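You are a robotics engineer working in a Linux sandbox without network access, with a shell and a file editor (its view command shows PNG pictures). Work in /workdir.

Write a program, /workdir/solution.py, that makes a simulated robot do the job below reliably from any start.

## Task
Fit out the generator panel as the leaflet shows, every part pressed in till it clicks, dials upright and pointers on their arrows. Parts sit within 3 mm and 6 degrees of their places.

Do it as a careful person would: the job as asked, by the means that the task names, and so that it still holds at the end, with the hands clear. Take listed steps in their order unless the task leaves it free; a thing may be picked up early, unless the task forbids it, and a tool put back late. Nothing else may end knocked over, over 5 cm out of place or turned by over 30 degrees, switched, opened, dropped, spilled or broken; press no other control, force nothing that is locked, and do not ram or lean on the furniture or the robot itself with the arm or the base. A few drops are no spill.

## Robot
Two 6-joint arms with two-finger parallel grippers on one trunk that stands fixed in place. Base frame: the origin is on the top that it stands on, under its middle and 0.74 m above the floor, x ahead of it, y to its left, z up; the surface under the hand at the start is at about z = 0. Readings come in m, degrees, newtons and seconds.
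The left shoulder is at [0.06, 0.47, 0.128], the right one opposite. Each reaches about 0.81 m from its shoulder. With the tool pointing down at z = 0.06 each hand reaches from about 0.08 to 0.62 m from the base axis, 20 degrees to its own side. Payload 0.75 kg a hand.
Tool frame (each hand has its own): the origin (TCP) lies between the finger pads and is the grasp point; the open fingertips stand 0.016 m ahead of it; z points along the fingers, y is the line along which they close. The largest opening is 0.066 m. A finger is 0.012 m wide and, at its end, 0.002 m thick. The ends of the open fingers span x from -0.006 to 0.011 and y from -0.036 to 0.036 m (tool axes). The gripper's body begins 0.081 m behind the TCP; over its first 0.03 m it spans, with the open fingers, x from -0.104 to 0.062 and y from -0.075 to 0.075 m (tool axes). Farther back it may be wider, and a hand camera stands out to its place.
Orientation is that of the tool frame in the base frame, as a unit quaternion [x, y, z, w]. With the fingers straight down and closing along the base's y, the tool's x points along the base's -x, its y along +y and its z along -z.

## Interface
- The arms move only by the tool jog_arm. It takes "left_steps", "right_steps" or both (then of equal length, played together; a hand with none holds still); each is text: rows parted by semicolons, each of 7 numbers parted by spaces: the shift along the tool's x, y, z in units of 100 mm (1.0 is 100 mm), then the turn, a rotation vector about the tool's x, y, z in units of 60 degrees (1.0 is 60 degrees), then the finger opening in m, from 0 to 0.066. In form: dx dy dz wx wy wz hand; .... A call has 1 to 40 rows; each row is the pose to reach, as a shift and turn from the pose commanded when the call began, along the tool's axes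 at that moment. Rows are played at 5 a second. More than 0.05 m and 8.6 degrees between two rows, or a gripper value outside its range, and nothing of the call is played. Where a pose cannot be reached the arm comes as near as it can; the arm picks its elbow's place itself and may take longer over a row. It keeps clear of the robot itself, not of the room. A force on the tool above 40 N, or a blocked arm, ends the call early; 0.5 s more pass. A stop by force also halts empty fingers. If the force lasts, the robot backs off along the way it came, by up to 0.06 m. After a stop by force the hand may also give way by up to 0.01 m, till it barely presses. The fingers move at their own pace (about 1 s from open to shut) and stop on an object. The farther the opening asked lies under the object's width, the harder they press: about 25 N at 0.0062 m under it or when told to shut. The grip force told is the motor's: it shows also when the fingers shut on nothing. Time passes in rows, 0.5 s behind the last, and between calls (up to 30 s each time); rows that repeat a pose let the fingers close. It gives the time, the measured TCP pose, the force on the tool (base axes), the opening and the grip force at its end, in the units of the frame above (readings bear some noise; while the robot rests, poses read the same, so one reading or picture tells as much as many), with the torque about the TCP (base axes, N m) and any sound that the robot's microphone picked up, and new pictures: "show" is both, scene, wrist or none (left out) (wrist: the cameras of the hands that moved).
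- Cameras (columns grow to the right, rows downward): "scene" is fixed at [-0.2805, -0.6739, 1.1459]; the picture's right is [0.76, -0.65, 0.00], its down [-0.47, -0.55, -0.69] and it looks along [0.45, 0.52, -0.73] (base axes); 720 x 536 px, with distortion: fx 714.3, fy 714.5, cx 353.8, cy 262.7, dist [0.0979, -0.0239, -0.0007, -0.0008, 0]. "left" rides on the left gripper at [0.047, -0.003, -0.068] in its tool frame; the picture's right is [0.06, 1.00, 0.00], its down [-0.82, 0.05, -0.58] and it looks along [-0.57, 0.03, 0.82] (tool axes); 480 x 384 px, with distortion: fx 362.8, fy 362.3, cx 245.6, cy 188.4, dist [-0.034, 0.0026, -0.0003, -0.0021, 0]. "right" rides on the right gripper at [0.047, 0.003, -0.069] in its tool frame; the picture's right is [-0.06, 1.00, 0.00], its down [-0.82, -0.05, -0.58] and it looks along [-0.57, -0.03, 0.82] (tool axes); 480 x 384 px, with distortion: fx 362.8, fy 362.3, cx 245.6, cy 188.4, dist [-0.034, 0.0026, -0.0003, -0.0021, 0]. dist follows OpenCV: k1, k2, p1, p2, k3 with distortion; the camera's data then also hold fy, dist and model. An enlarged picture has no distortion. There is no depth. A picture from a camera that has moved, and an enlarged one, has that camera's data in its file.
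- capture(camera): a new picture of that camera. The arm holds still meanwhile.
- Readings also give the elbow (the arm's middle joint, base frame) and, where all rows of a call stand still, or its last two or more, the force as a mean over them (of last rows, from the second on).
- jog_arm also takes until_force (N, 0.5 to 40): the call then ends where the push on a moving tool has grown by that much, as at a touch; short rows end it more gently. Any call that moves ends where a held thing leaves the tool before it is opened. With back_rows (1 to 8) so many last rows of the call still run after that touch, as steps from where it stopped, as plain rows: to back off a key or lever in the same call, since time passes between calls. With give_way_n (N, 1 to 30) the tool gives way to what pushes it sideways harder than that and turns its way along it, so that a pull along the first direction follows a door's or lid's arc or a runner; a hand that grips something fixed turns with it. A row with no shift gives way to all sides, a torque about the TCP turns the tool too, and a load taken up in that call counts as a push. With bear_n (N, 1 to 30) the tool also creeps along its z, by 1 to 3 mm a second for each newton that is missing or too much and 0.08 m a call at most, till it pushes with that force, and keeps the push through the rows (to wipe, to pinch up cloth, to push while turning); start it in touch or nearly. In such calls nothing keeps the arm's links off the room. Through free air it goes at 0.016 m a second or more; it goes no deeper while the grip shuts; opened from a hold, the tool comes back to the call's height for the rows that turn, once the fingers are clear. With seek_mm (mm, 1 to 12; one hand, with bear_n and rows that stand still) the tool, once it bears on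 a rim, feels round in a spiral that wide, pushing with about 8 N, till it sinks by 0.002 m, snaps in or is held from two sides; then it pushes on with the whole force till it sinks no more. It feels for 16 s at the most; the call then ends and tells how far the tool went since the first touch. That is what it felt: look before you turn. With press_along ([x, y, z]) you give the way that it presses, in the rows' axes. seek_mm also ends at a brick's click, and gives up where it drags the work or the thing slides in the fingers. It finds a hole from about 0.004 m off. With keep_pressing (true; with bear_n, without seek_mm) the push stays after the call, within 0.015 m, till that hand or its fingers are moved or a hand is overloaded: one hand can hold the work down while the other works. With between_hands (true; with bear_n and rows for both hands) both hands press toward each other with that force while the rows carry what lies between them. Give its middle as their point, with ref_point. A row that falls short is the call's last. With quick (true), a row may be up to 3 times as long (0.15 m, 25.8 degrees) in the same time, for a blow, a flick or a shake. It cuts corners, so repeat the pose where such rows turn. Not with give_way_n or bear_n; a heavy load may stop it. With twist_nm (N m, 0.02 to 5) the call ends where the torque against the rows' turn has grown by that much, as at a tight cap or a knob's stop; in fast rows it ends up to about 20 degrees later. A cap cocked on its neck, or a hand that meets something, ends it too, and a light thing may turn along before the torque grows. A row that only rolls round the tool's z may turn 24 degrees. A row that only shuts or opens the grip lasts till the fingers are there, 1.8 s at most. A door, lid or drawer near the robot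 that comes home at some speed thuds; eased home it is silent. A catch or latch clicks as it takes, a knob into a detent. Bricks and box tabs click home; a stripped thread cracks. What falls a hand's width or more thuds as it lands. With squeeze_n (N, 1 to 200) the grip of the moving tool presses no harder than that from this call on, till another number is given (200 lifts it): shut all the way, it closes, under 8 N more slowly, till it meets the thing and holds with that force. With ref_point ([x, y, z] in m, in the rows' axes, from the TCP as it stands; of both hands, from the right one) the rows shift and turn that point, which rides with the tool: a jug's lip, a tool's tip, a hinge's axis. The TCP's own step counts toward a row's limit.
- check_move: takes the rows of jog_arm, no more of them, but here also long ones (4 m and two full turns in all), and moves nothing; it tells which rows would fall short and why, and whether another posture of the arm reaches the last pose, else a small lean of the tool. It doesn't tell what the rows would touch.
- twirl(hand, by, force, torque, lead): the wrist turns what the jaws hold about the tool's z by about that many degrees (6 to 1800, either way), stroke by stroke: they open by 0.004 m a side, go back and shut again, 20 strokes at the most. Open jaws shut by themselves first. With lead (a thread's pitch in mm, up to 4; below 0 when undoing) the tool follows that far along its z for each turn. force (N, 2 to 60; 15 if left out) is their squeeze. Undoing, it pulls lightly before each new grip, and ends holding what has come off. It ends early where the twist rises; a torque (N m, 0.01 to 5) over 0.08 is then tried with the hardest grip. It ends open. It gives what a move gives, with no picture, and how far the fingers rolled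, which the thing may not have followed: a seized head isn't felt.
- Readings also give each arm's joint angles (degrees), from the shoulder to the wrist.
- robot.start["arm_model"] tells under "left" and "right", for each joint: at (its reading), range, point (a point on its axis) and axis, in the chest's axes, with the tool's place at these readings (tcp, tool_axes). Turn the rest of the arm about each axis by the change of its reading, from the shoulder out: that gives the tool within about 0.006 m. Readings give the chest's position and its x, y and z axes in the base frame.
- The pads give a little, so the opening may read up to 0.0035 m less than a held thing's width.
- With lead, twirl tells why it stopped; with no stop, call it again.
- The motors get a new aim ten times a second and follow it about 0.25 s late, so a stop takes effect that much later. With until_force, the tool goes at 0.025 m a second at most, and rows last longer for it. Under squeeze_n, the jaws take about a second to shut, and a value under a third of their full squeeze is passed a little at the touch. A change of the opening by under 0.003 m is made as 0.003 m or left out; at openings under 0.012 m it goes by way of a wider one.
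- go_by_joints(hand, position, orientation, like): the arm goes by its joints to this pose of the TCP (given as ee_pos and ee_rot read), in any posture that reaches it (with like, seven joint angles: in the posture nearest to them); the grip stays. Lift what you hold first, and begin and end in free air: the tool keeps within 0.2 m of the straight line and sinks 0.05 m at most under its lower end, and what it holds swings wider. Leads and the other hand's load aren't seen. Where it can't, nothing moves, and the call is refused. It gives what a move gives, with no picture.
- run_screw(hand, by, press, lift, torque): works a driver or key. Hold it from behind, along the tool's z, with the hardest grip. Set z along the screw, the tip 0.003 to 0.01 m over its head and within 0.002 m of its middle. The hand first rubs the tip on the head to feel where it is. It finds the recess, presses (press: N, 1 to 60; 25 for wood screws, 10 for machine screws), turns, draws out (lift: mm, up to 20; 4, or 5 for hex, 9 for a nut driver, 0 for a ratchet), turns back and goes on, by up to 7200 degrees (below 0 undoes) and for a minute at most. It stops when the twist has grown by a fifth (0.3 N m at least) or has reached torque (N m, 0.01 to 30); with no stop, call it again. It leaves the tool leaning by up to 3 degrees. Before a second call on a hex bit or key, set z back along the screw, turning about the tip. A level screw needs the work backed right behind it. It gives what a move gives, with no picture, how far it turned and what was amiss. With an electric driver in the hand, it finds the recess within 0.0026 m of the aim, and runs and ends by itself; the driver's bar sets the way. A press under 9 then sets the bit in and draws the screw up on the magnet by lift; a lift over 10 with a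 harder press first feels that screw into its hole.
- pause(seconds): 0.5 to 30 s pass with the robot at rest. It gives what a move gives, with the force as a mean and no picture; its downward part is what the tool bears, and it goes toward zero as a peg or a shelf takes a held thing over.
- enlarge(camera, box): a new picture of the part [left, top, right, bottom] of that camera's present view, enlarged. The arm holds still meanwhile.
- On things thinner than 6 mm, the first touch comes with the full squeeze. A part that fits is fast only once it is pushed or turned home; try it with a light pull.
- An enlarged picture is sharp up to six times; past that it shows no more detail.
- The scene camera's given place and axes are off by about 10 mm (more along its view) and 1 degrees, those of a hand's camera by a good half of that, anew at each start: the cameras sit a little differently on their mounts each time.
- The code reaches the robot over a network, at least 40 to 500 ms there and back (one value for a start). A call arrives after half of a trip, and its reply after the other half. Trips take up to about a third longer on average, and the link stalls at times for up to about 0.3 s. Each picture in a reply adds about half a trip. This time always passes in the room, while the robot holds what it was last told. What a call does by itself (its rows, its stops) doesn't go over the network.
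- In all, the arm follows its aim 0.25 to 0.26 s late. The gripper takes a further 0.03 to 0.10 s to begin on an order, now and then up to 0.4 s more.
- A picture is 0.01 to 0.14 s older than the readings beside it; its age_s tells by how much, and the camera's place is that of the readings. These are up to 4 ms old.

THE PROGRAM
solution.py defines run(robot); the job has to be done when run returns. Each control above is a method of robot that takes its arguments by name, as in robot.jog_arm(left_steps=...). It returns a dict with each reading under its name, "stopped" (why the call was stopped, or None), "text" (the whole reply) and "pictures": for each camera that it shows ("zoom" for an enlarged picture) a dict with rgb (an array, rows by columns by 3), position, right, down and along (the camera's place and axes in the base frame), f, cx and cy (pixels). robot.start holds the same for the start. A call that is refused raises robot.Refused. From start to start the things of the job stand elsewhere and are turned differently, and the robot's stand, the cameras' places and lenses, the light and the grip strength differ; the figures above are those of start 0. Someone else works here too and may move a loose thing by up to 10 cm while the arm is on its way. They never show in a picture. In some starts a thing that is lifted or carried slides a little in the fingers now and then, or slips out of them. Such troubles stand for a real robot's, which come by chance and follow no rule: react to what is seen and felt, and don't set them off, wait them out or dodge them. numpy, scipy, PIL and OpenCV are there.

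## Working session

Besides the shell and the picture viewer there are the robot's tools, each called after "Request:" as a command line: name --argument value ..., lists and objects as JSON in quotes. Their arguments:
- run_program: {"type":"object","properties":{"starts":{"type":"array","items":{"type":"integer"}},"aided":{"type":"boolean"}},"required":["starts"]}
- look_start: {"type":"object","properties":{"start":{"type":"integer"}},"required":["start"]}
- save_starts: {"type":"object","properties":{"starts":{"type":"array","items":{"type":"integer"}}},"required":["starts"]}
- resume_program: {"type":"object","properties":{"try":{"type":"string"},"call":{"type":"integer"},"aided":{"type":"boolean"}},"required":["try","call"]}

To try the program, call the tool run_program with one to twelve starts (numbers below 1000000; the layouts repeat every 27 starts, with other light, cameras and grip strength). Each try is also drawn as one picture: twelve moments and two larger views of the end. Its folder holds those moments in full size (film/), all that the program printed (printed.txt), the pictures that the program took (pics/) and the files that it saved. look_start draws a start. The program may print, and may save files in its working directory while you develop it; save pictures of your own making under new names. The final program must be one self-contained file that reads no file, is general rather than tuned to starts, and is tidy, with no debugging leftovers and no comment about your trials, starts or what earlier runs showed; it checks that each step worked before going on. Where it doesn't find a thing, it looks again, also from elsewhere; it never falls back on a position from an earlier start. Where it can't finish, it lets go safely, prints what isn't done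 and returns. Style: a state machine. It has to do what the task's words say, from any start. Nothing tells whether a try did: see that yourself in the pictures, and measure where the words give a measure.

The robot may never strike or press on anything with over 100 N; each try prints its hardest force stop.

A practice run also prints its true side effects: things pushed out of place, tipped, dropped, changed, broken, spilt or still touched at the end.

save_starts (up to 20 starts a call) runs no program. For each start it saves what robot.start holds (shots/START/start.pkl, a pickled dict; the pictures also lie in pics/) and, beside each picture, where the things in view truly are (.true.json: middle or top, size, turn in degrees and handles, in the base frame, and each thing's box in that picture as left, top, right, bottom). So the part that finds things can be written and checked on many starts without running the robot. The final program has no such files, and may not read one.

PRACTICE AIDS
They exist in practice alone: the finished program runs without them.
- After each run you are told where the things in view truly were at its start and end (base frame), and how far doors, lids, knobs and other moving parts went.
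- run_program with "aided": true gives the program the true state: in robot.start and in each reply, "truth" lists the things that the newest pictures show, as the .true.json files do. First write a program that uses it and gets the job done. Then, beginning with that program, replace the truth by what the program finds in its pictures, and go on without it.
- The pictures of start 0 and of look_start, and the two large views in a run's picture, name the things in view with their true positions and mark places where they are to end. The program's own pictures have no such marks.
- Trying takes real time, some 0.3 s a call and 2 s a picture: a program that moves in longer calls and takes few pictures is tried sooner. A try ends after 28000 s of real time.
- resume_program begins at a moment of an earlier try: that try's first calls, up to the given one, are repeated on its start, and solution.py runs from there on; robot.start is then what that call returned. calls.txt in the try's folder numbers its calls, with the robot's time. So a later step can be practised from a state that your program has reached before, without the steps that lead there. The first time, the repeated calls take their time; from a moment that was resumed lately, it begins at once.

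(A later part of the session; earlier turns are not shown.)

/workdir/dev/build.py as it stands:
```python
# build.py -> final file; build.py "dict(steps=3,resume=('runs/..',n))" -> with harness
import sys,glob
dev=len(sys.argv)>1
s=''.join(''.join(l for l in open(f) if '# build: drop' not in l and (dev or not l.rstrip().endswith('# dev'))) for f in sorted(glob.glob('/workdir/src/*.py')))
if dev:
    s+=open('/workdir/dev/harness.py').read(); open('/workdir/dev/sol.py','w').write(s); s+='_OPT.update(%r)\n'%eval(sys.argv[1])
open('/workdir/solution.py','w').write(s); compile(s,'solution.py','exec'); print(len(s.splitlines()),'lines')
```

Request:
run_program --starts '[13,17,18,19,23]'

```text
start 13: the program ran to its end; ended at 457 s after 231 calls; force stops 0; side effects: none; picture: runs/032_start13/film.png
truly, at the start (base frame, m): generator panel middle [0.32, 0.21, 0.033], turned -90.0 degrees; square speed meter middle [0.631, 0.57, 0.02], turned 67.0 degrees; round oil gauge middle [0.221, -0.11, 0.02], turned -156.0 degrees; alarm buzzer middle [0.35, 0.436, 0.017], turned 124.0 degrees; red mushroom button middle [0.048, 0.093, 0.024], turned -4.0 degrees; panel bulb middle [0.108, 0.228, 0.007], turned 75.0 degrees; panel bulb middle [0.159, 0.064, 0.007], turned 141.0 degrees; panel bulb middle [0.536, 0.518, 0.007], turned 29.0 degrees; panel bulb middle [0.614, -0.116, 0.007], turned 153.0 degrees; white lamp lens middle [0.171, 0.139, 0.014], turned 0.0 degrees; green lamp lens middle [0.319, 0.561, 0.014], turned 89.0 degrees; orange lamp lens middle [0.385, -0.123, 0.014], turned 105.0 degrees; red lamp lens middle [0.437, 0.481, 0.014], turned 72.0 degrees; blue push button middle [0.328, -0.027, 0.013], turned -11.0 degrees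; green push button middle [0.295, 0.5, 0.013], turned -23.0 degrees; red push button middle [0.475, 0.078, 0.013], turned -39.0 degrees
truly, at the end (base frame, m): generator panel middle [0.32, 0.21, 0.033], turned -90.0 degrees; square speed meter middle [0.631, 0.57, 0.02], turned 67.0 degrees; round oil gauge middle [0.38, 0.252, 0.044], turned -90.0 degrees; alarm buzzer middle [0.35, 0.436, 0.017], turned 124.0 degrees; red mushroom button middle [0.048, 0.093, 0.024], turned -4.0 degrees; panel bulb middle [0.108, 0.228, 0.007], turned 75.0 degrees; panel bulb middle [0.159, 0.064, 0.007], turned 141.0 degrees; panel bulb middle [0.536, 0.518, 0.007], turned 29.0 degrees; panel bulb middle [0.614, -0.116, 0.007], turned 153.0 degrees; white lamp lens middle [0.171, 0.139, 0.014], turned 0.0 degrees; green lamp lens middle [0.319, 0.561, 0.014], turned 89.0 degrees; orange lamp lens middle [0.385, -0.123, 0.014], turned 105.0 degrees; red lamp lens middle [0.437, 0.481, 0.014], turned 72.0 degrees; blue push button middle [0.328, -0.027, 0.013], turned -11.0 degrees; green push button middle [0.295, 0.5, 0.013], turned -23.0 degrees; red push button middle [0.475, 0.078, 0.013], turned -39.0 degrees
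All parts are in.

start 17: the program ran to its end; ended at 483 s after 279 calls; force stops 0; side effects: none; picture: runs/032_start17/film.png
truly, at the start (base frame, m): generator panel middle [0.345, 0.084, 0.033], turned -85.0 degrees; square speed meter middle [0.554, 0.433, 0.02], turned 82.0 degrees; round oil gauge middle [0.561, -0.219, 0.02], turned 96.0 degrees; alarm buzzer middle [0.291, 0.461, 0.017], turned 167.0 degrees; red mushroom button middle [0.102, -0.095, 0.024], turned 8.0 degrees; panel bulb middle [0.58, 0.347, 0.007], turned 15.0 degrees; panel bulb middle [0.43, 0.423, 0.007], turned 102.0 degrees; panel bulb middle [0.327, -0.206, 0.007], turned -37.0 degrees; white lamp lens middle [0.333, -0.149, 0.014], turned 79.0 degrees; green lamp lens middle [0.293, 0.397, 0.014], turned 68.0 degrees; orange lamp lens middle [0.164, -0.213, 0.014], turned 132.0 degrees; red lamp lens middle [0.385, 0.331, 0.014], turned 137.0 degrees; blue push button middle [0.196, -0.119, 0.013], turned 147.0 degrees; green push button middle [0.457, 0.328, 0.013], turned 17.0 degrees; red push button middle [0.124, 0.053, 0.013], turned -118.0 degrees; yellow push button middle [0.143, 0.359, 0.013], turned -76.0 degrees
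truly, at the end (base frame, m): generator panel middle [0.345, 0.084, 0.033], turned -85.0 degrees; square speed meter middle [0.554, 0.433, 0.02], turned 82.0 degrees; round oil gauge middle [0.401, 0.131, 0.044], turned -85.0 degrees; alarm buzzer middle [0.291, 0.461, 0.017], turned 167.0 degrees; red mushroom button middle [0.102, -0.095, 0.024], turned 8.0 degrees; panel bulb middle [0.58, 0.347, 0.007], turned 15.0 degrees; panel bulb middle [0.43, 0.423, 0.007], turned 102.0 degrees; panel bulb middle [0.327, -0.206, 0.007], turned -37.0 degrees; white lamp lens middle [0.333, -0.149, 0.014], turned 79.0 degrees; green lamp lens middle [0.293, 0.397, 0.014], turned 68.0 degrees; orange lamp lens middle [0.164, -0.213, 0.014], turned 132.0 degrees; red lamp lens middle [0.385, 0.331, 0.014], turned 137.0 degrees; blue push button middle [0.196, -0.119, 0.013], turned 147.0 degrees; green push button middle [0.457, 0.328, 0.013], turned 17.0 degrees; red push button middle [0.124, 0.053, 0.013], turned -118.0 degrees; yellow push button middle [0.143, 0.359, 0.013], turned -76.0 degrees
All parts are in.

start 18: the program ran to its end; ended at 535 s after 268 calls; force stops 0; side effects: none; picture: runs/032_start18/film.png
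truly, at the start (base frame, m): generator panel middle [0.313, 0.122, 0.033], turned -88.0 degrees; square speed meter middle [0.421, 0.373, 0.02], turned -172.0 degrees; round oil gauge middle [0.573, -0.163, 0.02], turned -107.0 degrees; alarm buzzer middle [0.352, 0.488, 0.017], turned 162.0 degrees; red mushroom button middle [0.316, -0.197, 0.024], turned -126.0 degrees; panel bulb middle [0.498, 0.312, 0.007], turned -97.0 degrees; panel bulb middle [0.471, 0.109, 0.007], turned 20.0 degrees; panel bulb middle [0.429, 0.444, 0.007], turned -98.0 degrees; panel bulb middle [0.265, -0.072, 0.007], turned -61.0 degrees; white lamp lens middle [0.159, 0.023, 0.014], turned 31.0 degrees; green lamp lens middle [0.145, 0.23, 0.014], turned -136.0 degrees; orange lamp lens middle [0.127, -0.067, 0.014], turned -114.0 degrees; red lamp lens middle [0.149, 0.149, 0.014], turned -87.0 degrees; blue push button middle [0.317, -0.096, 0.013], turned -79.0 degrees; green push button middle [0.509, 0.412, 0.013], turned 153.0 degrees; red push button middle [0.447, -0.111, 0.013], turned 125.0 degrees
truly, at the end (base frame, m): generator panel middle [0.313, 0.122, 0.033], turned -88.0 degrees; square speed meter middle [0.421, 0.373, 0.02], turned -172.0 degrees; round oil gauge middle [0.372, 0.166, 0.044], turned -88.0 degrees; alarm buzzer middle [0.352, 0.488, 0.017], turned 162.0 degrees; red mushroom button middle [0.316, -0.197, 0.024], turned -126.0 degrees; panel bulb middle [0.498, 0.312, 0.007], turned -97.0 degrees; panel bulb middle [0.471, 0.109, 0.007], turned 20.0 degrees; panel bulb middle [0.429, 0.444, 0.007], turned -98.0 degrees; panel bulb middle [0.265, -0.072, 0.007], turned -61.0 degrees; white lamp lens middle [0.159, 0.023, 0.014], turned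 31.0 degrees; green lamp lens middle [0.145, 0.23, 0.014], turned -136.0 degrees; orange lamp lens middle [0.127, -0.067, 0.014], turned -114.0 degrees; red lamp lens middle [0.149, 0.149, 0.014], turned -87.0 degrees; blue push button middle [0.317, -0.096, 0.013], turned -79.0 degrees; green push button middle [0.509, 0.412, 0.013], turned 153.0 degrees; red push button middle [0.447, -0.111, 0.013], turned 125.0 degrees
All parts are in.

start 19: the program ran to its end; ended at 535 s after 286 calls; force stops 0; side effects: none; picture: runs/032_start19/film.png
truly, at the start (base frame, m): generator panel middle [0.278, 0.122, 0.033], turned -179.0 degrees; square speed meter middle [0.251, 0.277, 0.02], turned -164.0 degrees; round oil gauge middle [0.546, -0.152, 0.02], turned -4.0 degrees; alarm buzzer middle [0.044, 0.283, 0.017], turned 62.0 degrees; red mushroom button middle [0.134, -0.088, 0.024], turned -79.0 degrees; panel bulb middle [0.499, 0.486, 0.007], turned -3.0 degrees; panel bulb middle [0.194, -0.207, 0.007], turned -36.0 degrees; panel bulb middle [0.327, 0.33, 0.007], turned 101.0 degrees; panel bulb middle [0.356, -0.207, 0.007], turned -85.0 degrees; white lamp lens middle [0.54, -0.215, 0.014], turned 72.0 degrees; green lamp lens middle [0.242, 0.474, 0.014], turned -153.0 degrees; orange lamp lens middle [0.25, -0.183, 0.014], turned -102.0 degrees; red lamp lens middle [0.254, 0.349, 0.014], turned 2.0 degrees; blue push button middle [0.32, -0.106, 0.013], turned -106.0 degrees; green push button middle [0.17, 0.362, 0.013], turned 80.0 degrees; red push button middle [0.238, -0.118, 0.013], turned 175.0 degrees
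truly, at the end (base frame, m): generator panel middle [0.278, 0.122, 0.033], turned -179.0 degrees; square speed meter middle [0.251, 0.277, 0.02], turned -164.0 degrees; round oil gauge middle [0.321, 0.063, 0.044], turned -179.0 degrees; alarm buzzer middle [0.044, 0.283, 0.017], turned 62.0 degrees; red mushroom button middle [0.134, -0.088, 0.024], turned -79.0 degrees; panel bulb middle [0.499, 0.486, 0.007], turned -3.0 degrees; panel bulb middle [0.194, -0.207, 0.007], turned -36.0 degrees; panel bulb middle [0.327, 0.33, 0.007], turned 101.0 degrees; panel bulb middle [0.356, -0.207, 0.007], turned -85.0 degrees; white lamp lens middle [0.54, -0.215, 0.014], turned 72.0 degrees; green lamp lens middle [0.242, 0.474, 0.014], turned -153.0 degrees; orange lamp lens middle [0.25, -0.183, 0.014], turned -102.0 degrees; red lamp lens middle [0.254, 0.349, 0.014], turned 2.0 degrees; blue push button middle [0.32, -0.106, 0.013], turned -106.0 degrees; green push button middle [0.17, 0.362, 0.013], turned 80.0 degrees; red push button middle [0.238, -0.118, 0.013], turned 175.0 degrees
All parts are in.

start 23: the program ran to its end; ended at 460 s after 262 calls; force stops 0; side effects: none; picture: runs/032_start23/film.png
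truly, at the start (base frame, m): generator panel middle [0.32, 0.11, 0.033], turned -90.0 degrees; square speed meter middle [0.287, 0.457, 0.02], turned -77.0 degrees; round oil gauge middle [0.557, -0.234, 0.02], turned 175.0 degrees; alarm buzzer middle [0.49, 0.429, 0.017], turned -174.0 degrees; red mushroom button middle [0.275, -0.108, 0.024], turned 135.0 degrees; panel bulb middle [0.055, 0.297, 0.007], turned 68.0 degrees; panel bulb middle [0.172, -0.121, 0.007], turned 35.0 degrees; panel bulb middle [0.474, 0.14, 0.007], turned -91.0 degrees; panel bulb middle [0.226, -0.181, 0.007], turned 145.0 degrees; white lamp lens middle [0.16, -0.048, 0.014], turned 154.0 degrees; green lamp lens middle [0.33, 0.382, 0.014], turned -53.0 degrees; orange lamp lens middle [0.356, -0.14, 0.014], turned 42.0 degrees; red lamp lens middle [0.533, 0.481, 0.014], turned 32.0 degrees; blue push button middle [0.127, 0.04, 0.013], turned -77.0 degrees; green push button middle [0.104, 0.151, 0.013], turned -115.0 degrees; red push button middle [0.444, -0.173, 0.013], turned 118.0 degrees
truly, at the end (base frame, m): generator panel middle [0.32, 0.11, 0.033], turned -90.0 degrees; square speed meter middle [0.287, 0.457, 0.02], turned -77.0 degrees; round oil gauge middle [0.38, 0.152, 0.044], turned -90.0 degrees; alarm buzzer middle [0.49, 0.429, 0.017], turned -174.0 degrees; red mushroom button middle [0.275, -0.108, 0.024], turned 135.0 degrees; panel bulb middle [0.055, 0.297, 0.007], turned 68.0 degrees; panel bulb middle [0.172, -0.121, 0.007], turned 35.0 degrees; panel bulb middle [0.474, 0.14, 0.007], turned -91.0 degrees; panel bulb middle [0.226, -0.181, 0.007], turned 145.0 degrees; white lamp lens middle [0.16, -0.048, 0.014], turned 154.0 degrees; green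 lamp lens middle [0.33, 0.382, 0.014], turned -53.0 degrees; orange lamp lens middle [0.356, -0.14, 0.014], turned 42.0 degrees; red lamp lens middle [0.533, 0.481, 0.014], turned 32.0 degrees; blue push button middle [0.127, 0.04, 0.013], turned -77.0 degrees; green push button middle [0.104, 0.151, 0.013], turned -115.0 degrees; red push button middle [0.444, -0.173, 0.013], turned 118.0 degrees
All parts are in.
```

```bash
cd /workdir && python3 dev/ins.py . runs/032_start* | cut -c1-420
```

```text
032_13@96 oil gauge: |L 15 |I@110 f.85/-1.0 f.85/0.0 M(1.0,-0.3) d7.0 f.84/0.0 e6.4(-0.2,0.1) l1.9 P1.9 v.60/.81(-0.1,0.1,1.2,-0) B12(0.0,-0.1,-0.1) B18(-0.5,0.2,-0.9) PUSH! v!.62/.78(-0.1,0.3,0.2,-0)
032_13@140 black knob: |L -0 |I@154 f.95/0.5 f.95/-0.0 d6.6 f.95/-0.0 e6.8(0.1,0.3) l0.9 P0.9 v.85/.83(0.3,-0.1,1.6,0) B12(0.2,0.1,-1.4) PUSH! v!.83/.83(0.0,-0.1,0.7,-0)
032_13@183 grey knob: |L 15 |I@199 f.95/-0.0 f.96/-0.5 d7.1 f.95/1.0 e7.6(-0.3,0.5) a1.3 l0.3 P0.3 v.72/.84(-0.4,0.4,-1.3,-0) B12(0.7,0.1,-1.7) PUSH! v!.73/.85(-0.2,0.2,-0.9,-0)
032_13@230 : <<All parts are in.>>
032_17@98 oil gauge: |R -30 |L 5 <<the left arm was halted: stopped in row 4 (left ha>> RECOVER@139 SEARCH@142 |L 10 |I@157 f.88/-0.5 f.88/-0.0 M(1.4,-0.5) d6.0 f.88/-0.0 e6.5(-1.1,-0.4) l2.0 P2.0 v.50/.78(-0.2,0.0,0.5,1) B12(0.1,0.1,-0.2) B18(-0.3,0.3,-0.3) PUSH! v!.55/.79(-0.5,-0.2,-0.6,-0)
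032_17@187 black knob: |L 5 |I@200 f.84/3.0 f.85/-1.0 d6.4 f.85/0.0 e6.2(-0.4,-0.3) l3.8 P3.8 v.84/.75(-0.3,0.1,1.5,2) B12(-0.2,0.1,-0.1) B18(-0.5,0.9,-1.2) PUSH! v!.87/.79(-0.1,-0.1,1.1,1)
032_17@231 grey knob: |R 5 |I@246 f.93/-1.0 f.93/0.0 d4.9 S7.7 f.93/0.0 e7.7(-0.5,0.9) l-0.3 P-0.3 v.76/.75(-1.0,0.6,1.3,-1) B12(-0.2,-0.3,-0.1) B18(-0.1,-0.9,-1.0) PUSH! v!.78/.81(0.1,0.1,0.7,0)
032_17@278 : <<All parts are in.>>
032_18@105 oil gauge: |R -40 |L 15 |I@145 f.86/0.5 f.87/-0.0 d5.2 f.87/-0.0 e6.0(0.0,-0.6) l4.3 P4.3 v.57/.80(1.0,-0.3,-1.1,0) B12(0.3,0.1,-1.2) PUSH! v!.57/.81(0.3,-0.2,-1.1,-0)
032_18@174 black knob: |L -0 |I@188 f.87/0.5 f.87/0.0 M(1.1,0.4) d2.9 S6.2 h.38(-0.5,0.3,-1) f.91/-1.5 e6.7(-0.1,-0.2) a-1.6 l3.6 P3.6 v.87/.83(-0.4,0.2,1.0,0) B12(-0.0,-0.2,-0.2) B18(-0.4,0.5,-1.0) PUSH! v!.87/.85(-0.2,0.0,0.2,-0)
032_18@219 grey knob: |R -0 |I@235 f.87/-5.0 f.89/-0.0 d5.4 f.88/-0.5 e5.3(0.3,-0.2) l1.9 P1.9 v.76/.82(0.2,0.1,0.3,2) B12(-0.1,0.1,-0.1) B18(-0.5,-0.3,-0.8) PUSH! v!.77/.79(-0.1,0.3,-0.8,2)
032_18@267 : <<All parts are in.>>
032_19@93 oil gauge: |R -25 |L 5 |I@132 f.77/1.0 f.76/0.0 d2.4 S7.8 f.76/0.0 e8.1(0.8,0.3) l3.3 P3.3 v.59/.83(-0.4,-0.3,-0.2,0) B12(0.1,-0.1,-0.3) B18(-0.2,0.6,-1.4) PUSH! v!.60/.85(-0.1,-0.4,-1.1,0)
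032_19@165 black knob: |L -0 |I@178 f.94/1.0 f.94/0.0 d6.4 f.95/0.0 e6.8(-0.4,-0.1) l1.2 P1.2 v.85/.80(0.0,0.2,1.7,-2) B12(0.2,-0.2,-1.7) PUSH! v!.84/.80(-0.0,0.0,0.9,0)
032_19@207 grey knob: |R -5 <<the grey knob does not show where it was>> RECOVER@213 |R -15 |L -5 |I@255 f.86/-1.5 f.86/-0.5 d6.3 f.83/0.0 e6.8(0.1,0.1) l1.8 P1.8 v.75/.81(-0.5,0.2,1.0,0) B12(-0.2,0.2,-1.2) PUSH! v!.79/.86(0.0,-0.3,1.1,2)
032_19@285 : <<All parts are in.>>
032_23@101 oil gauge: |R 10 |L 30 |I@137 f.68/-0.5 f.68/0.0 d6.6 f.68/0.0 e6.6(0.3,-0.2) l2.6 P2.6 v.49/.91(0.3,0.1,1.6,-0) B12(0.1,-0.5,-0.2) B18(-0.3,-0.1,-1.3) PUSH! v!.53/.85(0.0,0.1,-1.1,0)
032_23@169 black knob: |L -0 |I@183 f.94/0.5 f.94/-0.0 M(0.7,-1.6) d2.4 S6.3 f.94/-0.0 e6.4(0.0,-0.0) l0.6 P0.6 v.80/.79(0.1,-0.1,1.8,2) B12(0.1,-0.0,-0.2) B18(0.2,0.1,-1.1) PUSH! v!.78/.84(0.0,-0.2,0.8,2)
032_23@216 grey knob: |R -0 |I@230 h.38(0.0,0.2,0) f.88/1.5 h.43(0.0,0.1,0) f.88/0.5 M(0.1,1.1) d2.0 S8.5 h.40(0.0,-0.1,0) f.86/-4.5 e8.7(-1.0,-0.2) a-4.3 l3.7 P3.7 v.77/.80(-0.0,-0.1,1.1,-2) B12(-0.1,-0.3,-0.9) PUSH! v!.80/.78(0.1,-0.1,0.4,-2)
032_23@261 : <<All parts are in.>>
```

```bash
cd /workdir && awk -F'[[ ]' '$2>=124&&$2<150' runs/032_start17/log.txt | cut -c1-250; python3 dev/build.py "dict(until=2600)"
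```

```text
[125 264s] == pick oil gauge cpu 37
[125 264s] leg oil gauge [172. 119.  20.] 1.0 left lean 5 roll 0 w 52+16 gap 24.0 None [0. 0. 1.]
[129 273s] confirm share 0.80 paint 0.80 [-0.83  0.24 -1.3   0.    0.01 -0.  ]
[134 279s] at grasp [-0.99 -1.05  1.38 -0.24  0.16  0.13]
[136 281s] grip share 0.90 [ 0.22  0.09 -0.11 -0.08 -0.06 -0.03] opening 50.2
[138 284s]    < jog_arm stopped in row 4 (left hand): the held thing left the tool; the commanded pose is now the measured one
[139 285s] PRINT Trouble: the left arm was halted: stopped in row 4 (left hand): the held thing left the tool; the commanded pose is now the measured one
[139 285s] == recover oil gauge cpu 37
[142 289s] == choose oil gauge cpu 37
[142 289s] == search oil gauge cpu 37
[144 291s] study left [('oil gauge', 0.63, 1.0), ('grey knob', 0.4, 1.0), ('red button', 0.38, 0.1)]
[144 291s] == choose oil gauge cpu 39
[144 291s] == examine oil gauge cpu 39
[146 295s] study left [('oil gauge', 0.57, 1.0)]
[146 295s] == pick oil gauge cpu 40
[146 295s] leg oil gauge [163. 131.  18.] 1.0 left lean 10 roll 0 w 52+16 gap 24.0 None [0. 0. 1.]
[148 298s] confirm share 0.81 paint 0.86 [-0.42 -0.21  0.27  0.    0.01 -0.  ]
2317 lines
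```

Request:
run_program --starts '[13,17,18,19,20,21,25,26,4]'

```text
start 13: the program ran to its end; ended at 1751 s after 1037 calls; force stops 0; side effects: none; picture: runs/033_start13/film.png
truly, at the start (base frame, m): generator panel middle [0.32, 0.21, 0.033], turned -90.0 degrees; square speed meter middle [0.631, 0.57, 0.02], turned 67.0 degrees; round oil gauge middle [0.221, -0.11, 0.02], turned -156.0 degrees; alarm buzzer middle [0.35, 0.436, 0.017], turned 124.0 degrees; red mushroom button middle [0.048, 0.093, 0.024], turned -4.0 degrees; panel bulb middle [0.108, 0.228, 0.007], turned 75.0 degrees; panel bulb middle [0.159, 0.064, 0.007], turned 141.0 degrees; panel bulb middle [0.536, 0.518, 0.007], turned 29.0 degrees; panel bulb middle [0.614, -0.116, 0.007], turned 153.0 degrees; white lamp lens middle [0.171, 0.139, 0.014], turned 0.0 degrees; green lamp lens middle [0.319, 0.561, 0.014], turned 89.0 degrees; orange lamp lens middle [0.385, -0.123, 0.014], turned 105.0 degrees; red lamp lens middle [0.437, 0.481, 0.014], turned 72.0 degrees; blue push button middle [0.328, -0.027, 0.013], turned -11.0 degrees; green push button middle [0.295, 0.5, 0.013], turned -23.0 degrees; red push button middle [0.475, 0.078, 0.013], turned -39.0 degrees
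truly, at the end (base frame, m): generator panel middle [0.32, 0.21, 0.033], turned -90.0 degrees; square speed meter middle [0.38, 0.328, 0.044], turned -90.0 degrees; round oil gauge middle [0.38, 0.252, 0.044], turned -89.0 degrees; alarm buzzer middle [0.38, 0.18, 0.049], turned 155.0 degrees; red mushroom button middle [0.38, 0.098, 0.056], turned 58.0 degrees; panel bulb middle [0.314, 0.338, 0.064], turned 1.0 degrees; white lamp lens middle [0.314, 0.338, 0.067], turned -179.0 degrees; green lamp lens middle [0.314, 0.283, 0.067], turned 15.0 degrees; orange lamp lens middle [0.314, 0.228, 0.067], turned 102.0 degrees; red lamp lens middle [0.314, 0.173, 0.067], turned 134.0 degrees; blue push button middle [0.254, 0.338, 0.049], turned 89.0 degrees; green push button middle [0.254, 0.283, 0.049], turned -59.0 degrees; red push button middle [0.254, 0.228, 0.049], turned -83.0 degrees; yellow push button middle [0.254, 0.173, 0.049], turned -180.0 degrees; black pointer knob middle [0.312, 0.098, 0.063], turned -91.0 degrees; grey pointer knob middle [0.252, 0.098, 0.063], turned -90.0 degrees
All parts are in.

start 17: the program ran to its end; ended at 1612 s after 1053 calls; force stops 0; side effects: none; picture: runs/033_start17/film.png
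truly, at the start (base frame, m): generator panel middle [0.345, 0.084, 0.033], turned -85.0 degrees; square speed meter middle [0.554, 0.433, 0.02], turned 82.0 degrees; round oil gauge middle [0.561, -0.219, 0.02], turned 96.0 degrees; alarm buzzer middle [0.291, 0.461, 0.017], turned 167.0 degrees; red mushroom button middle [0.102, -0.095, 0.024], turned 8.0 degrees; panel bulb middle [0.58, 0.347, 0.007], turned 15.0 degrees; panel bulb middle [0.43, 0.423, 0.007], turned 102.0 degrees; panel bulb middle [0.327, -0.206, 0.007], turned -37.0 degrees; white lamp lens middle [0.333, -0.149, 0.014], turned 79.0 degrees; green lamp lens middle [0.293, 0.397, 0.014], turned 68.0 degrees; orange lamp lens middle [0.164, -0.213, 0.014], turned 132.0 degrees; red lamp lens middle [0.385, 0.331, 0.014], turned 137.0 degrees; blue push button middle [0.196, -0.119, 0.013], turned 147.0 degrees; green push button middle [0.457, 0.328, 0.013], turned 17.0 degrees; red push button middle [0.124, 0.053, 0.013], turned -118.0 degrees; yellow push button middle [0.143, 0.359, 0.013], turned -76.0 degrees
truly, at the end (base frame, m): generator panel middle [0.345, 0.084, 0.033], turned -85.0 degrees; square speed meter middle [0.394, 0.207, 0.044], turned -85.0 degrees; round oil gauge middle [0.401, 0.131, 0.044], turned -85.0 degrees; alarm buzzer middle [0.407, 0.06, 0.049], turned 22.0 degrees; red mushroom button middle [0.415, -0.022, 0.056], turned -172.0 degrees; panel bulb middle [0.342, 0.047, 0.064], turned -125.0 degrees; white lamp lens middle [0.328, 0.211, 0.067], turned 160.0 degrees; green lamp lens middle [0.333, 0.156, 0.067], turned -32.0 degrees; orange lamp lens middle [0.337, 0.102, 0.067], turned -28.0 degrees; red lamp lens middle [0.342, 0.047, 0.067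], turned -52.0 degrees; blue push button middle [0.268, 0.206, 0.049], turned -53.0 degrees; green push button middle [0.273, 0.151, 0.049], turned -85.0 degrees; red push button middle [0.278, 0.096, 0.049], turned -40.0 degrees; yellow push button middle [0.282, 0.042, 0.049], turned 126.0 degrees; black pointer knob middle [0.347, -0.028, 0.063], turned -86.0 degrees; grey pointer knob middle [0.287, -0.033, 0.063], turned -84.0 degrees
All parts are in.

start 18: the program ran to its end; ended at 1835 s after 1071 calls; force stops 0; side effects: none; picture: runs/033_start18/film.png
truly, at the start (base frame, m): generator panel middle [0.313, 0.122, 0.033], turned -88.0 degrees; square speed meter middle [0.421, 0.373, 0.02], turned -172.0 degrees; round oil gauge middle [0.573, -0.163, 0.02], turned -107.0 degrees; alarm buzzer middle [0.352, 0.488, 0.017], turned 162.0 degrees; red mushroom button middle [0.316, -0.197, 0.024], turned -126.0 degrees; panel bulb middle [0.498, 0.312, 0.007], turned -97.0 degrees; panel bulb middle [0.471, 0.109, 0.007], turned 20.0 degrees; panel bulb middle [0.429, 0.444, 0.007], turned -98.0 degrees; panel bulb middle [0.265, -0.072, 0.007], turned -61.0 degrees; white lamp lens middle [0.159, 0.023, 0.014], turned 31.0 degrees; green lamp lens middle [0.145, 0.23, 0.014], turned -136.0 degrees; orange lamp lens middle [0.127, -0.067, 0.014], turned -114.0 degrees; red lamp lens middle [0.149, 0.149, 0.014], turned -87.0 degrees; blue push button middle [0.317, -0.096, 0.013], turned -79.0 degrees; green push button middle [0.509, 0.412, 0.013], turned 153.0 degrees; red push button middle [0.447, -0.111, 0.013], turned 125.0 degrees
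truly, at the end (base frame, m): generator panel middle [0.313, 0.122, 0.033], turned -88.0 degrees; square speed meter middle [0.369, 0.242, 0.044], turned -89.0 degrees; round oil gauge middle [0.372, 0.166, 0.044], turned -89.0 degrees; alarm buzzer middle [0.374, 0.094, 0.049], turned -122.0 degrees; red mushroom button middle [0.377, 0.012, 0.056], turned -5.0 degrees; panel bulb middle [0.308, 0.085, 0.064], turned 123.0 degrees; panel bulb middle [0.303, 0.25, 0.064], turned 16.0 degrees; white lamp lens middle [0.303, 0.25, 0.067], turned -102.0 degrees; green lamp lens middle [0.305, 0.195, 0.067], turned 137.0 degrees; orange lamp lens middle [0.306, 0.14, 0.067], turned -38.0 degrees; red lamp lens middle [0.308, 0.085, 0.067], turned -40.0 degrees; blue push button middle [0.243, 0.248, 0.049], turned -95.0 degrees; green push button middle [0.245, 0.193, 0.049], turned 54.0 degrees; red push button middle [0.247, 0.138, 0.049], turned -132.0 degrees; yellow push button middle [0.248, 0.083, 0.049], turned 122.0 degrees; black pointer knob middle [0.309, 0.01, 0.063], turned -88.0 degrees
All parts are in.

start 19: the program ran to its end; ended at 2015 s after 1178 calls; force stops 0; side effects: none; picture: runs/033_start19/film.png
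truly, at the start (base frame, m): generator panel middle [0.278, 0.122, 0.033], turned -179.0 degrees; square speed meter middle [0.251, 0.277, 0.02], turned -164.0 degrees; round oil gauge middle [0.546, -0.152, 0.02], turned -4.0 degrees; alarm buzzer middle [0.044, 0.283, 0.017], turned 62.0 degrees; red mushroom button middle [0.134, -0.088, 0.024], turned -79.0 degrees; panel bulb middle [0.499, 0.486, 0.007], turned -3.0 degrees; panel bulb middle [0.194, -0.207, 0.007], turned -36.0 degrees; panel bulb middle [0.327, 0.33, 0.007], turned 101.0 degrees; panel bulb middle [0.356, -0.207, 0.007], turned -85.0 degrees; white lamp lens middle [0.54, -0.215, 0.014], turned 72.0 degrees; green lamp lens middle [0.242, 0.474, 0.014], turned -153.0 degrees; orange lamp lens middle [0.25, -0.183, 0.014], turned -102.0 degrees; red lamp lens middle [0.254, 0.349, 0.014], turned 2.0 degrees; blue push button middle [0.32, -0.106, 0.013], turned -106.0 degrees; green push button middle [0.17, 0.362, 0.013], turned 80.0 degrees; red push button middle [0.238, -0.118, 0.013], turned 175.0 degrees
truly, at the end (base frame, m): generator panel middle [0.278, 0.122, 0.033], turned -179.0 degrees; square speed meter middle [0.397, 0.064, 0.044], turned -179.0 degrees; round oil gauge middle [0.321, 0.063, 0.044], turned -179.0 degrees; alarm buzzer middle [0.249, 0.062, 0.049], turned 122.0 degrees; red mushroom button middle [0.167, 0.061, 0.056], turned -79.0 degrees; panel bulb middle [0.351, 0.129, 0.064], turned 144.0 degrees; panel bulb middle [0.296, 0.129, 0.064], turned 138.0 degrees; white lamp lens middle [0.406, 0.13, 0.067], turned -106.0 degrees; green lamp lens middle [0.351, 0.129, 0.067], turned -17.0 degrees; orange lamp lens middle [0.296, 0.129, 0.067], turned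 76.0 degrees; red lamp lens middle [0.241, 0.128, 0.067], turned -133.0 degrees; blue push button middle [0.406, 0.19, 0.049], turned 35.0 degrees; green push button middle [0.351, 0.189, 0.049], turned 20.0 degrees; red push button middle [0.296, 0.189, 0.049], turned -179.0 degrees; yellow push button middle [0.241, 0.188, 0.049], turned 106.0 degrees; black pointer knob middle [0.166, 0.129, 0.063], turned -180.0 degrees
All parts are in.

start 20: the program ran to its end; ended at 1461 s after 1042 calls; force stops 0; side effects: none; picture: runs/033_start20/film.png
truly, at the start (base frame, m): generator panel middle [0.32, 0.11, 0.033], turned -90.0 degrees; square speed meter middle [0.383, 0.38, 0.02], turned -4.0 degrees; round oil gauge middle [0.457, -0.111, 0.02], turned -107.0 degrees; alarm buzzer middle [0.58, 0.383, 0.017], turned -125.0 degrees; red mushroom button middle [0.369, -0.095, 0.024], turned -40.0 degrees; panel bulb middle [0.477, 0.379, 0.007], turned 121.0 degrees; panel bulb middle [0.087, 0.013, 0.007], turned -4.0 degrees; panel bulb middle [0.524, 0.4, 0.007], turned 16.0 degrees; panel bulb middle [0.085, -0.219, 0.007], turned 158.0 degrees; white lamp lens middle [0.198, -0.099, 0.014], turned -92.0 degrees; green lamp lens middle [0.121, 0.191, 0.014], turned -82.0 degrees; orange lamp lens middle [0.254, -0.135, 0.014], turned 151.0 degrees; red lamp lens middle [0.456, 0.203, 0.014], turned 4.0 degrees; blue push button middle [0.175, 0.113, 0.013], turned -97.0 degrees; green push button middle [0.116, 0.109, 0.013], turned -148.0 degrees; red push button middle [0.573, -0.228, 0.013], turned 78.0 degrees
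truly, at the end (base frame, m): generator panel middle [0.32, 0.11, 0.033], turned -90.0 degrees; square speed meter middle [0.38, 0.228, 0.044], turned -90.0 degrees; round oil gauge middle [0.38, 0.152, 0.044], turned -90.0 degrees; alarm buzzer middle [0.38, 0.08, 0.049], turned -156.0 degrees; red mushroom button middle [0.38, -0.002, 0.056], turned -115.0 degrees; white lamp lens middle [0.314, 0.238, 0.067], turned 118.0 degrees; green lamp lens middle [0.314, 0.183, 0.067], turned -111.0 degrees; orange lamp lens middle [0.314, 0.128, 0.067], turned 60.0 degrees; red lamp lens middle [0.314, 0.073, 0.067], turned -177.0 degrees; blue push button middle [0.254, 0.238, 0.049], turned -102.0 degrees; green push button middle [0.254, 0.183, 0.049], turned 15.0 degrees; red push button middle [0.254, 0.128, 0.049], turned -158.0 degrees; yellow push button middle [0.254, 0.073, 0.049], turned 54.0 degrees; black pointer knob middle [0.312, -0.002, 0.063], turned -91.0 degrees; grey pointer knob middle [0.252, -0.002, 0.063], turned -91.0 degrees; console backplane middle [0.32, -0.55, 0.013], turned -90.0 degrees
All parts are in.

start 21: the program ran to its end; ended at 1862 s after 1085 calls; force stops 0; side effects: none; picture: runs/033_start21/film.png
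truly, at the start (base frame, m): generator panel middle [0.347, 0.071, 0.033], turned -89.0 degrees; square speed meter middle [0.451, 0.47, 0.02], turned 77.0 degrees; round oil gauge middle [0.475, -0.165, 0.02], turned -18.0 degrees; alarm buzzer middle [0.177, 0.319, 0.017], turned -144.0 degrees; red mushroom button middle [0.232, -0.168, 0.024], turned 106.0 degrees; panel bulb middle [0.38, 0.451, 0.007], turned 174.0 degrees; panel bulb middle [0.162, 0.052, 0.007], turned 116.0 degrees; panel bulb middle [0.2, 0.26, 0.007], turned -42.0 degrees; panel bulb middle [0.12, -0.235, 0.007], turned 7.0 degrees; white lamp lens middle [0.401, -0.192, 0.014], turned 71.0 degrees; green lamp lens middle [0.269, 0.291, 0.014], turned -104.0 degrees; orange lamp lens middle [0.172, -0.025, 0.014], turned 20.0 degrees; red lamp lens middle [0.554, 0.423, 0.014], turned 120.0 degrees; blue push button middle [0.19, 0.182, 0.013], turned -108.0 degrees; green push button middle [0.36, 0.348, 0.013], turned -33.0 degrees; red push button middle [0.566, -0.15, 0.013], turned 4.0 degrees
truly, at the end (base frame, m): generator panel middle [0.347, 0.071, 0.033], turned -89.0 degrees; square speed meter middle [0.404, 0.19, 0.044], turned -89.0 degrees; round oil gauge middle [0.406, 0.114, 0.044], turned -89.0 degrees; alarm buzzer middle [0.408, 0.042, 0.049], turned -23.0 degrees; red mushroom button middle [0.41, -0.04, 0.056], turned -13.0 degrees; panel bulb middle [0.339, 0.144, 0.064], turned 64.0 degrees; white lamp lens middle [0.338, 0.199, 0.067], turned -122.0 degrees; green lamp lens middle [0.339, 0.144, 0.067], turned -118.0 degrees; orange lamp lens middle [0.341, 0.089, 0.067], turned 96.0 degrees; red lamp lens middle [0.342, 0.034, 0.067], turned 76.0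 degrees; blue push button middle [0.278, 0.197, 0.049], turned 53.0 degrees; green push button middle [0.279, 0.142, 0.049], turned 136.0 degrees; red push button middle [0.281, 0.087, 0.049], turned -75.0 degrees; yellow push button middle [0.282, 0.032, 0.049], turned 17.0 degrees; black pointer knob middle [0.342, -0.041, 0.063], turned -88.0 degrees; grey pointer knob middle [0.282, -0.043, 0.063], turned -86.0 degrees
All parts are in.

start 25: the program ran to its end; ended at 1678 s after 1153 calls; force stops 0; side effects: none; picture: runs/033_start25/film.png
truly, at the start (base frame, m): generator panel middle [0.338, 0.062, 0.033], turned -91.0 degrees; square speed meter middle [0.52, 0.473, 0.02], turned 92.0 degrees; round oil gauge middle [0.546, -0.18, 0.02], turned 58.0 degrees; alarm buzzer middle [0.415, 0.459, 0.017], turned 88.0 degrees; red mushroom button middle [0.088, -0.068, 0.024], turned -141.0 degrees; panel bulb middle [0.336, 0.438, 0.007], turned 12.0 degrees; panel bulb middle [0.2, -0.168, 0.007], turned 159.0 degrees; panel bulb middle [0.273, 0.452, 0.007], turned -133.0 degrees; panel bulb middle [0.423, -0.135, 0.007], turned -47.0 degrees; white lamp lens middle [0.341, -0.237, 0.014], turned -180.0 degrees; green lamp lens middle [0.422, 0.355, 0.014], turned 75.0 degrees; orange lamp lens middle [0.116, -0.195, 0.014], turned -76.0 degrees; red lamp lens middle [0.462, 0.276, 0.014], turned -32.0 degrees; blue push button middle [0.442, -0.204, 0.013], turned -161.0 degrees; green push button middle [0.11, 0.113, 0.013], turned -67.0 degrees; red push button middle [0.283, -0.154, 0.013], turned -61.0 degrees
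truly, at the end (base frame, m): generator panel middle [0.338, 0.062, 0.033], turned -91.0 degrees; square speed meter middle [0.4, 0.178, 0.044], turned -91.0 degrees; round oil gauge middle [0.399, 0.102, 0.044], turned -91.0 degrees; alarm buzzer middle [0.397, 0.03, 0.049], turned -169.0 degrees; red mushroom button middle [0.395, -0.052, 0.056], turned 82.0 degrees; panel bulb middle [0.332, 0.08, 0.064], turned 136.0 degrees; green lamp lens middle [0.333, 0.135, 0.067], turned -1.0 degrees; orange lamp lens middle [0.332, 0.08, 0.067], turned -167.0 degrees; red lamp lens middle [0.331, 0.025, 0.067], turned -168.0 degrees; blue push button middle [0.275, 0.191, 0.049], turned -98.0 degrees; green push button middle [0.273, 0.136, 0.049], turned -29.0 degrees; red push button middle [0.272, 0.081, 0.049], turned -27.0 degrees; yellow push button middle [0.271, 0.026, 0.049], turned -126.0 degrees; black pointer knob middle [0.327, -0.05, 0.063], turned -92.0 degrees; grey pointer knob middle [0.267, -0.049, 0.063], turned -92.0 degrees; console backplane middle [0.32, -0.55, 0.013], turned -90.0 degrees
All parts are in.

start 26: the program ran to its end; ended at 1698 s after 1100 calls; force stops 0; side effects: none; picture: runs/033_start26/film.png
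truly, at the start (base frame, m): generator panel middle [0.32, 0.11, 0.033], turned -90.0 degrees; square speed meter middle [0.531, 0.423, 0.02], turned -125.0 degrees; round oil gauge middle [0.442, -0.18, 0.02], turned -112.0 degrees; alarm buzzer middle [0.379, 0.385, 0.017], turned 115.0 degrees; red mushroom button middle [0.191, -0.144, 0.024], turned 128.0 degrees; panel bulb middle [0.461, 0.229, 0.007], turned 149.0 degrees; panel bulb middle [0.194, -0.209, 0.007], turned 164.0 degrees; panel bulb middle [0.322, 0.378, 0.007], turned 69.0 degrees; panel bulb middle [0.104, 0.044, 0.007], turned 110.0 degrees; white lamp lens middle [0.263, -0.162, 0.014], turned -34.0 degrees; green lamp lens middle [0.253, 0.429, 0.014], turned -110.0 degrees; orange lamp lens middle [0.462, 0.094, 0.014], turned -73.0 degrees; red lamp lens middle [0.357, 0.318, 0.014], turned 106.0 degrees; blue push button middle [0.511, -0.163, 0.013], turned 147.0 degrees; green push button middle [0.198, 0.312, 0.013], turned -134.0 degrees; red push button middle [0.346, -0.154, 0.013], turned 178.0 degrees
truly, at the end (base frame, m): generator panel middle [0.32, 0.11, 0.033], turned -90.0 degrees; square speed meter middle [0.38, 0.228, 0.044], turned -90.0 degrees; round oil gauge middle [0.38, 0.152, 0.044], turned -90.0 degrees; alarm buzzer middle [0.38, 0.08, 0.049], turned 114.0 degrees; red mushroom button middle [0.38, -0.002, 0.056], turned -22.0 degrees; panel bulb middle [0.314, 0.073, 0.064], turned -89.0 degrees; white lamp lens middle [0.314, 0.238, 0.067], turned -48.0 degrees; green lamp lens middle [0.314, 0.183, 0.067], turned -139.0 degrees; orange lamp lens middle [0.314, 0.128, 0.067], turned 107.0 degrees; red lamp lens middle [0.314, 0.073, 0.067], turned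 -165.0 degrees; blue push button middle [0.254, 0.238, 0.049], turned 153.0 degrees; green push button middle [0.254, 0.183, 0.049], turned -151.0 degrees; red push button middle [0.254, 0.128, 0.049], turned -164.0 degrees; yellow push button middle [0.254, 0.073, 0.049], turned 153.0 degrees; black pointer knob middle [0.312, -0.002, 0.063], turned -90.0 degrees; grey pointer knob middle [0.252, -0.002, 0.063], turned -91.0 degrees
All parts are in.

start 4: the program ran to its end; ended at 2026 s after 1180 calls; force stops 0; side effects: none; picture: runs/033_start4/film.png
truly, at the start (base frame, m): generator panel middle [0.32, 0.11, 0.033], turned -90.0 degrees; square speed meter middle [0.524, 0.391, 0.02], turned -73.0 degrees; round oil gauge middle [0.434, -0.139, 0.02], turned -47.0 degrees; alarm buzzer middle [0.389, 0.34, 0.017], turned 52.0 degrees; red mushroom button middle [0.177, -0.13, 0.024], turned 102.0 degrees; panel bulb middle [0.31, 0.32, 0.007], turned -161.0 degrees; panel bulb middle [0.478, 0.04, 0.007], turned 143.0 degrees; panel bulb middle [0.142, 0.233, 0.007], turned 70.0 degrees; panel bulb middle [0.5, -0.231, 0.007], turned -167.0 degrees; white lamp lens middle [0.304, -0.196, 0.014], turned -70.0 degrees; green lamp lens middle [0.305, 0.417, 0.014], turned -30.0 degrees; orange lamp lens middle [0.508, -0.182, 0.014], turned -25.0 degrees; red lamp lens middle [0.233, 0.487, 0.014], turned -77.0 degrees; blue push button middle [0.1, 0.07, 0.013], turned -172.0 degrees; green push button middle [0.472, 0.299, 0.013], turned -94.0 degrees; red push button middle [0.351, -0.125, 0.013], turned -132.0 degrees
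truly, at the end (base frame, m): generator panel middle [0.32, 0.11, 0.033], turned -90.0 degrees; square speed meter middle [0.38, 0.228, 0.044], turned -90.0 degrees; round oil gauge middle [0.38, 0.152, 0.044], turned -90.0 degrees; alarm buzzer middle [0.38, 0.08, 0.049], turned 23.0 degrees; red mushroom button middle [0.38, -0.002, 0.056], turned -48.0 degrees; white lamp lens middle [0.314, 0.238, 0.067], turned 65.0 degrees; green lamp lens middle [0.314, 0.183, 0.067], turned -90.0 degrees; orange lamp lens middle [0.314, 0.128, 0.067], turned 80.0 degrees; red lamp lens middle [0.314, 0.073, 0.067], turned 43.0 degrees; blue push button middle [0.254, 0.238, 0.049], turned -74.0 degrees; green push button middle [0.254, 0.183, 0.049], turned 32.0 degrees; red push button middle [0.254, 0.128, 0.049], turned -116.0 degrees; yellow push button middle [0.254, 0.073, 0.049], turned 16.0 degrees; black pointer knob middle [0.312, -0.002, 0.063], turned -89.0 degrees; grey pointer knob middle [0.252, -0.002, 0.063], turned -90.0 degrees; plug-in relay middle [0.302, -0.35, 0.02], turned -83.0 degrees
All parts are in.
```

```bash
cd /workdir && cp -r src src_033 && python3 dev/ins.py '<<[^A]|STOP|SEARCH' runs/033_start* | cut -c1-620; grep -c "heard" runs/033_start*/log.txt; grep -h "heard" runs/033_start*/log.txt | sed 's/.*heard/heard/' | cut -c1-60 | sort | uniq -c
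```

```text
033_13@446 bulb: <<the fingers cannot get at the bulb>> RECOVER@450 <<the fingers cannot get at the bulb>> RECOVER@454 <<the fingers cannot get at the bulb>> RECOVER@458 |R -27 |L -45 |L -0 |I@527 d5.8 e5.5(-0.1,-0.3) l2.1 B12(-0.1,-0.1,-5.0) P!-2.9 v!.25/.84(-0.3,-0.0,-0.3,0)
033_17@247 mushroom button: |R 15 <<the mushroom button does not show where it was>> RECOVER@253 |R 15 |I@271 d3.5 S8.1 e7.6(0.3,-0.4) l1.1 B12(0.3,-0.1,-2.6) P!-1.1 v!.38/.00(0.3,-0.3,-1.9,0)
033_19@95 speed meter: |L -0 <<the left arm was halted: stopped in row 4 (left ha>> RECOVER@109 SEARCH@112 |L 5 |I@127 f.76/0.0 f.77/0.0 d2.7 S7.5 f.78/-0.0 e7.6(0.4,0.1) l0.7 B12(-0.0,0.1,-0.3) B18(0.0,0.7,-1.7) P!-0.9 v!.55/.79(-0.3,0.1,-0.4,0)
033_19@583 white lens: |R 5 |L -0 <<the white lens does not show where it was>> RECOVER@614 |L 10 |I@632 d1.4 S6.4 e6.3(0.6,-0.1) l1.6 B12(-0.4,0.2,-1.3) B18(-0.3,0.5,-2.5) P!-0.7 v!.33/.87(-0.1,0.1,-0.2,0)
033_19@1086 grey knob: |L -25 |I@1102 f.60/3.0 f.43/0.0 <<the grey knob does not show as it should in the fi>> RECOVER@1107 h.43(4.7,4.3,16) h.39(0.1,-0.1,0) |L -0 |I@1133 f.88/1.0 f.87/0.5 d7.3 f.87/-0.5 p.64(-0.0,-0.1) e7.0(0.1,-0.3) l2.7 P2.7 v.74/.81(0.0,-0.1,1.5,-3) |L 10 f.83/-3.5 a-6.5 l1.0 P1.0 v.79/.79(0.2,-0.3,0.1,1) B12(0.3,0.1,-0.9) PUSH! v!.79/.82(0.1,-0.2,-0.7,1)
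033_20@200 buzzer: SEARCH@200 |L 20 |I@216 d2.2 S6.9 e6.7(0.3,-0.6) l1.4 B12(0.0,0.2,-0.8) B18(-0.6,0.2,-1.8) P!-0.0 v!.38/.00(0.5,-0.4,-0.7,-0)
033_20@673 blue button: |L -0 g.35 |L -43 <<the blue button does not show where it was>> RECOVER@698 |L -38 |L -0 |I@743 d6.5 e6.9(0.1,0.4) l1.1 B12(0.3,0.2,-1.7) P!-0.6 v!.61/.84(-0.3,0.1,-0.4,0)
033_21@87 speed meter: |L -0 <<the left arm was halted: stopped in row 4 (left ha>> RECOVER@101 SEARCH@104 |L -5 |I@119 f.82/-0.0 f.81/-0.0 d5.7 f.81/-0.0 e5.8(0.5,0.0) l1.5 B12(-0.1,0.3,-1.1) B18(-0.3,0.5,-2.6) P!-1.2 v!.48/.00(-0.1,-0.3,-0.4,0)
033_25@145 oil gauge: |R -25 |L 10 |I@184 <<the left arm was halted: stopped in row 6 (left ha>> RECOVER@186 SEARCH@188 |L 5 |I@203 f.89/0.0 f.89/-0.0 d1.7 S7.3 f.87/-0.0 e7.3(-0.7,-0.1) l1.1 P1.1 v.52/.82(0.1,0.4,0.7,0) B12(-0.1,-0.1,-0.1) B18(-0.4,-0.2,-0.4) PUSH v.56/.84(0.4,0.1,0.9,-0) B16(-0.3,0.4,-0.2) B22(-0.7,0.7,-0.9) PUSH! v!.52/.86(0.6,0.1,-0.1,0)
033_26@135 oil gauge: SEARCH@141 |L 30 |I@158 f.79/-1.0 f.79/0.0 d5.8 f.79/0.0 e6.3(-0.0,-0.9) l3.2 P3.2 v.36/.90(0.4,-0.5,1.1,0) B12(0.8,-0.1,-0.2) B18(0.7,0.1,-0.4) PUSH v.53/.83(0.3,0.2,0.6,0) B16(-0.0,0.3,-0.4) B22(-0.4,0.6,-1.3) PUSH! v!.48/.85(-0.1,-0.1,-0.7,0)
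033_4@358 bulb: |L -15 |L 40 <<the bulb does not show where it was>> RECOVER@385 |L 40 |L -0 |I@425 d6.7 e7.3(-0.1,-0.5) l0.5 B12(0.3,0.1,-2.9) P!-2.4 v!.27/.73(-0.3,-0.3,0.2,0)
runs/033_start13/log.txt:18
runs/033_start17/log.txt:18
runs/033_start18/log.txt:18
runs/033_start19/log.txt:18
runs/033_start20/log.txt:18
runs/033_start21/log.txt:18
runs/033_start25/log.txt:19
runs/033_start26/log.txt:18
runs/033_start4/log.txt:18
    162 heard: snap
      1 heard: thud | stopped in row 6 (left hand): the held thing l
```

```bash
cd /workdir && grep "verify.*share 0.[0-5]" runs/033_start*/log.txt | cut -c1-140; awk -F'[[ ]' '$2>=446&&$2<470' runs/033_start13/log.txt | cut -c1-200
```

```text
[446 787s] verify True paint 0.28 share 0.82 [ 0.08 -0.02 -0.62  0.07 -0.24  0.  ]
[446 787s] == choose bulb cpu 55
[446 787s] == examine bulb cpu 55
[450 800s] study right [('bulb', 0.34, 0.0)]
[450 800s] == pick bulb cpu 56
[450 800s] PRINT Trouble: the fingers cannot get at the bulb
[450 800s] == recover bulb cpu 57
[452 804s] == choose bulb cpu 57
[452 804s] == examine bulb cpu 57
[454 805s] study right [('bulb', 0.35, -0.0)]
[454 805s] == pick bulb cpu 58
[454 805s] PRINT Trouble: the fingers cannot get at the bulb
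[454 805s] == recover bulb cpu 58
[456 809s] == choose bulb cpu 58
[456 809s] == examine bulb cpu 58
[458 811s] study right [('bulb', 0.37, -0.0)]
[458 811s] == pick bulb cpu 59
[458 811s] PRINT Trouble: the fingers cannot get at the bulb
[458 811s] == recover bulb cpu 59
[460 815s] == choose bulb cpu 59
[460 815s] == examine bulb cpu 59
[462 816s] study right [('bulb', 0.38, 0.0)]
[462 816s] == pick bulb cpu 60
[462 816s] leg bulb [ 625. -107.    6.] 0.0 right lean -27 roll 0 w 24+16 gap 5.1 [ 0.14 -0.03  0.  ] [0.5  0.87 0.  ]
[465 825s] confirm share 0.68 paint 0.41 [ 1.36  1.11  0.57 -0.   -0.01  5.08]
```

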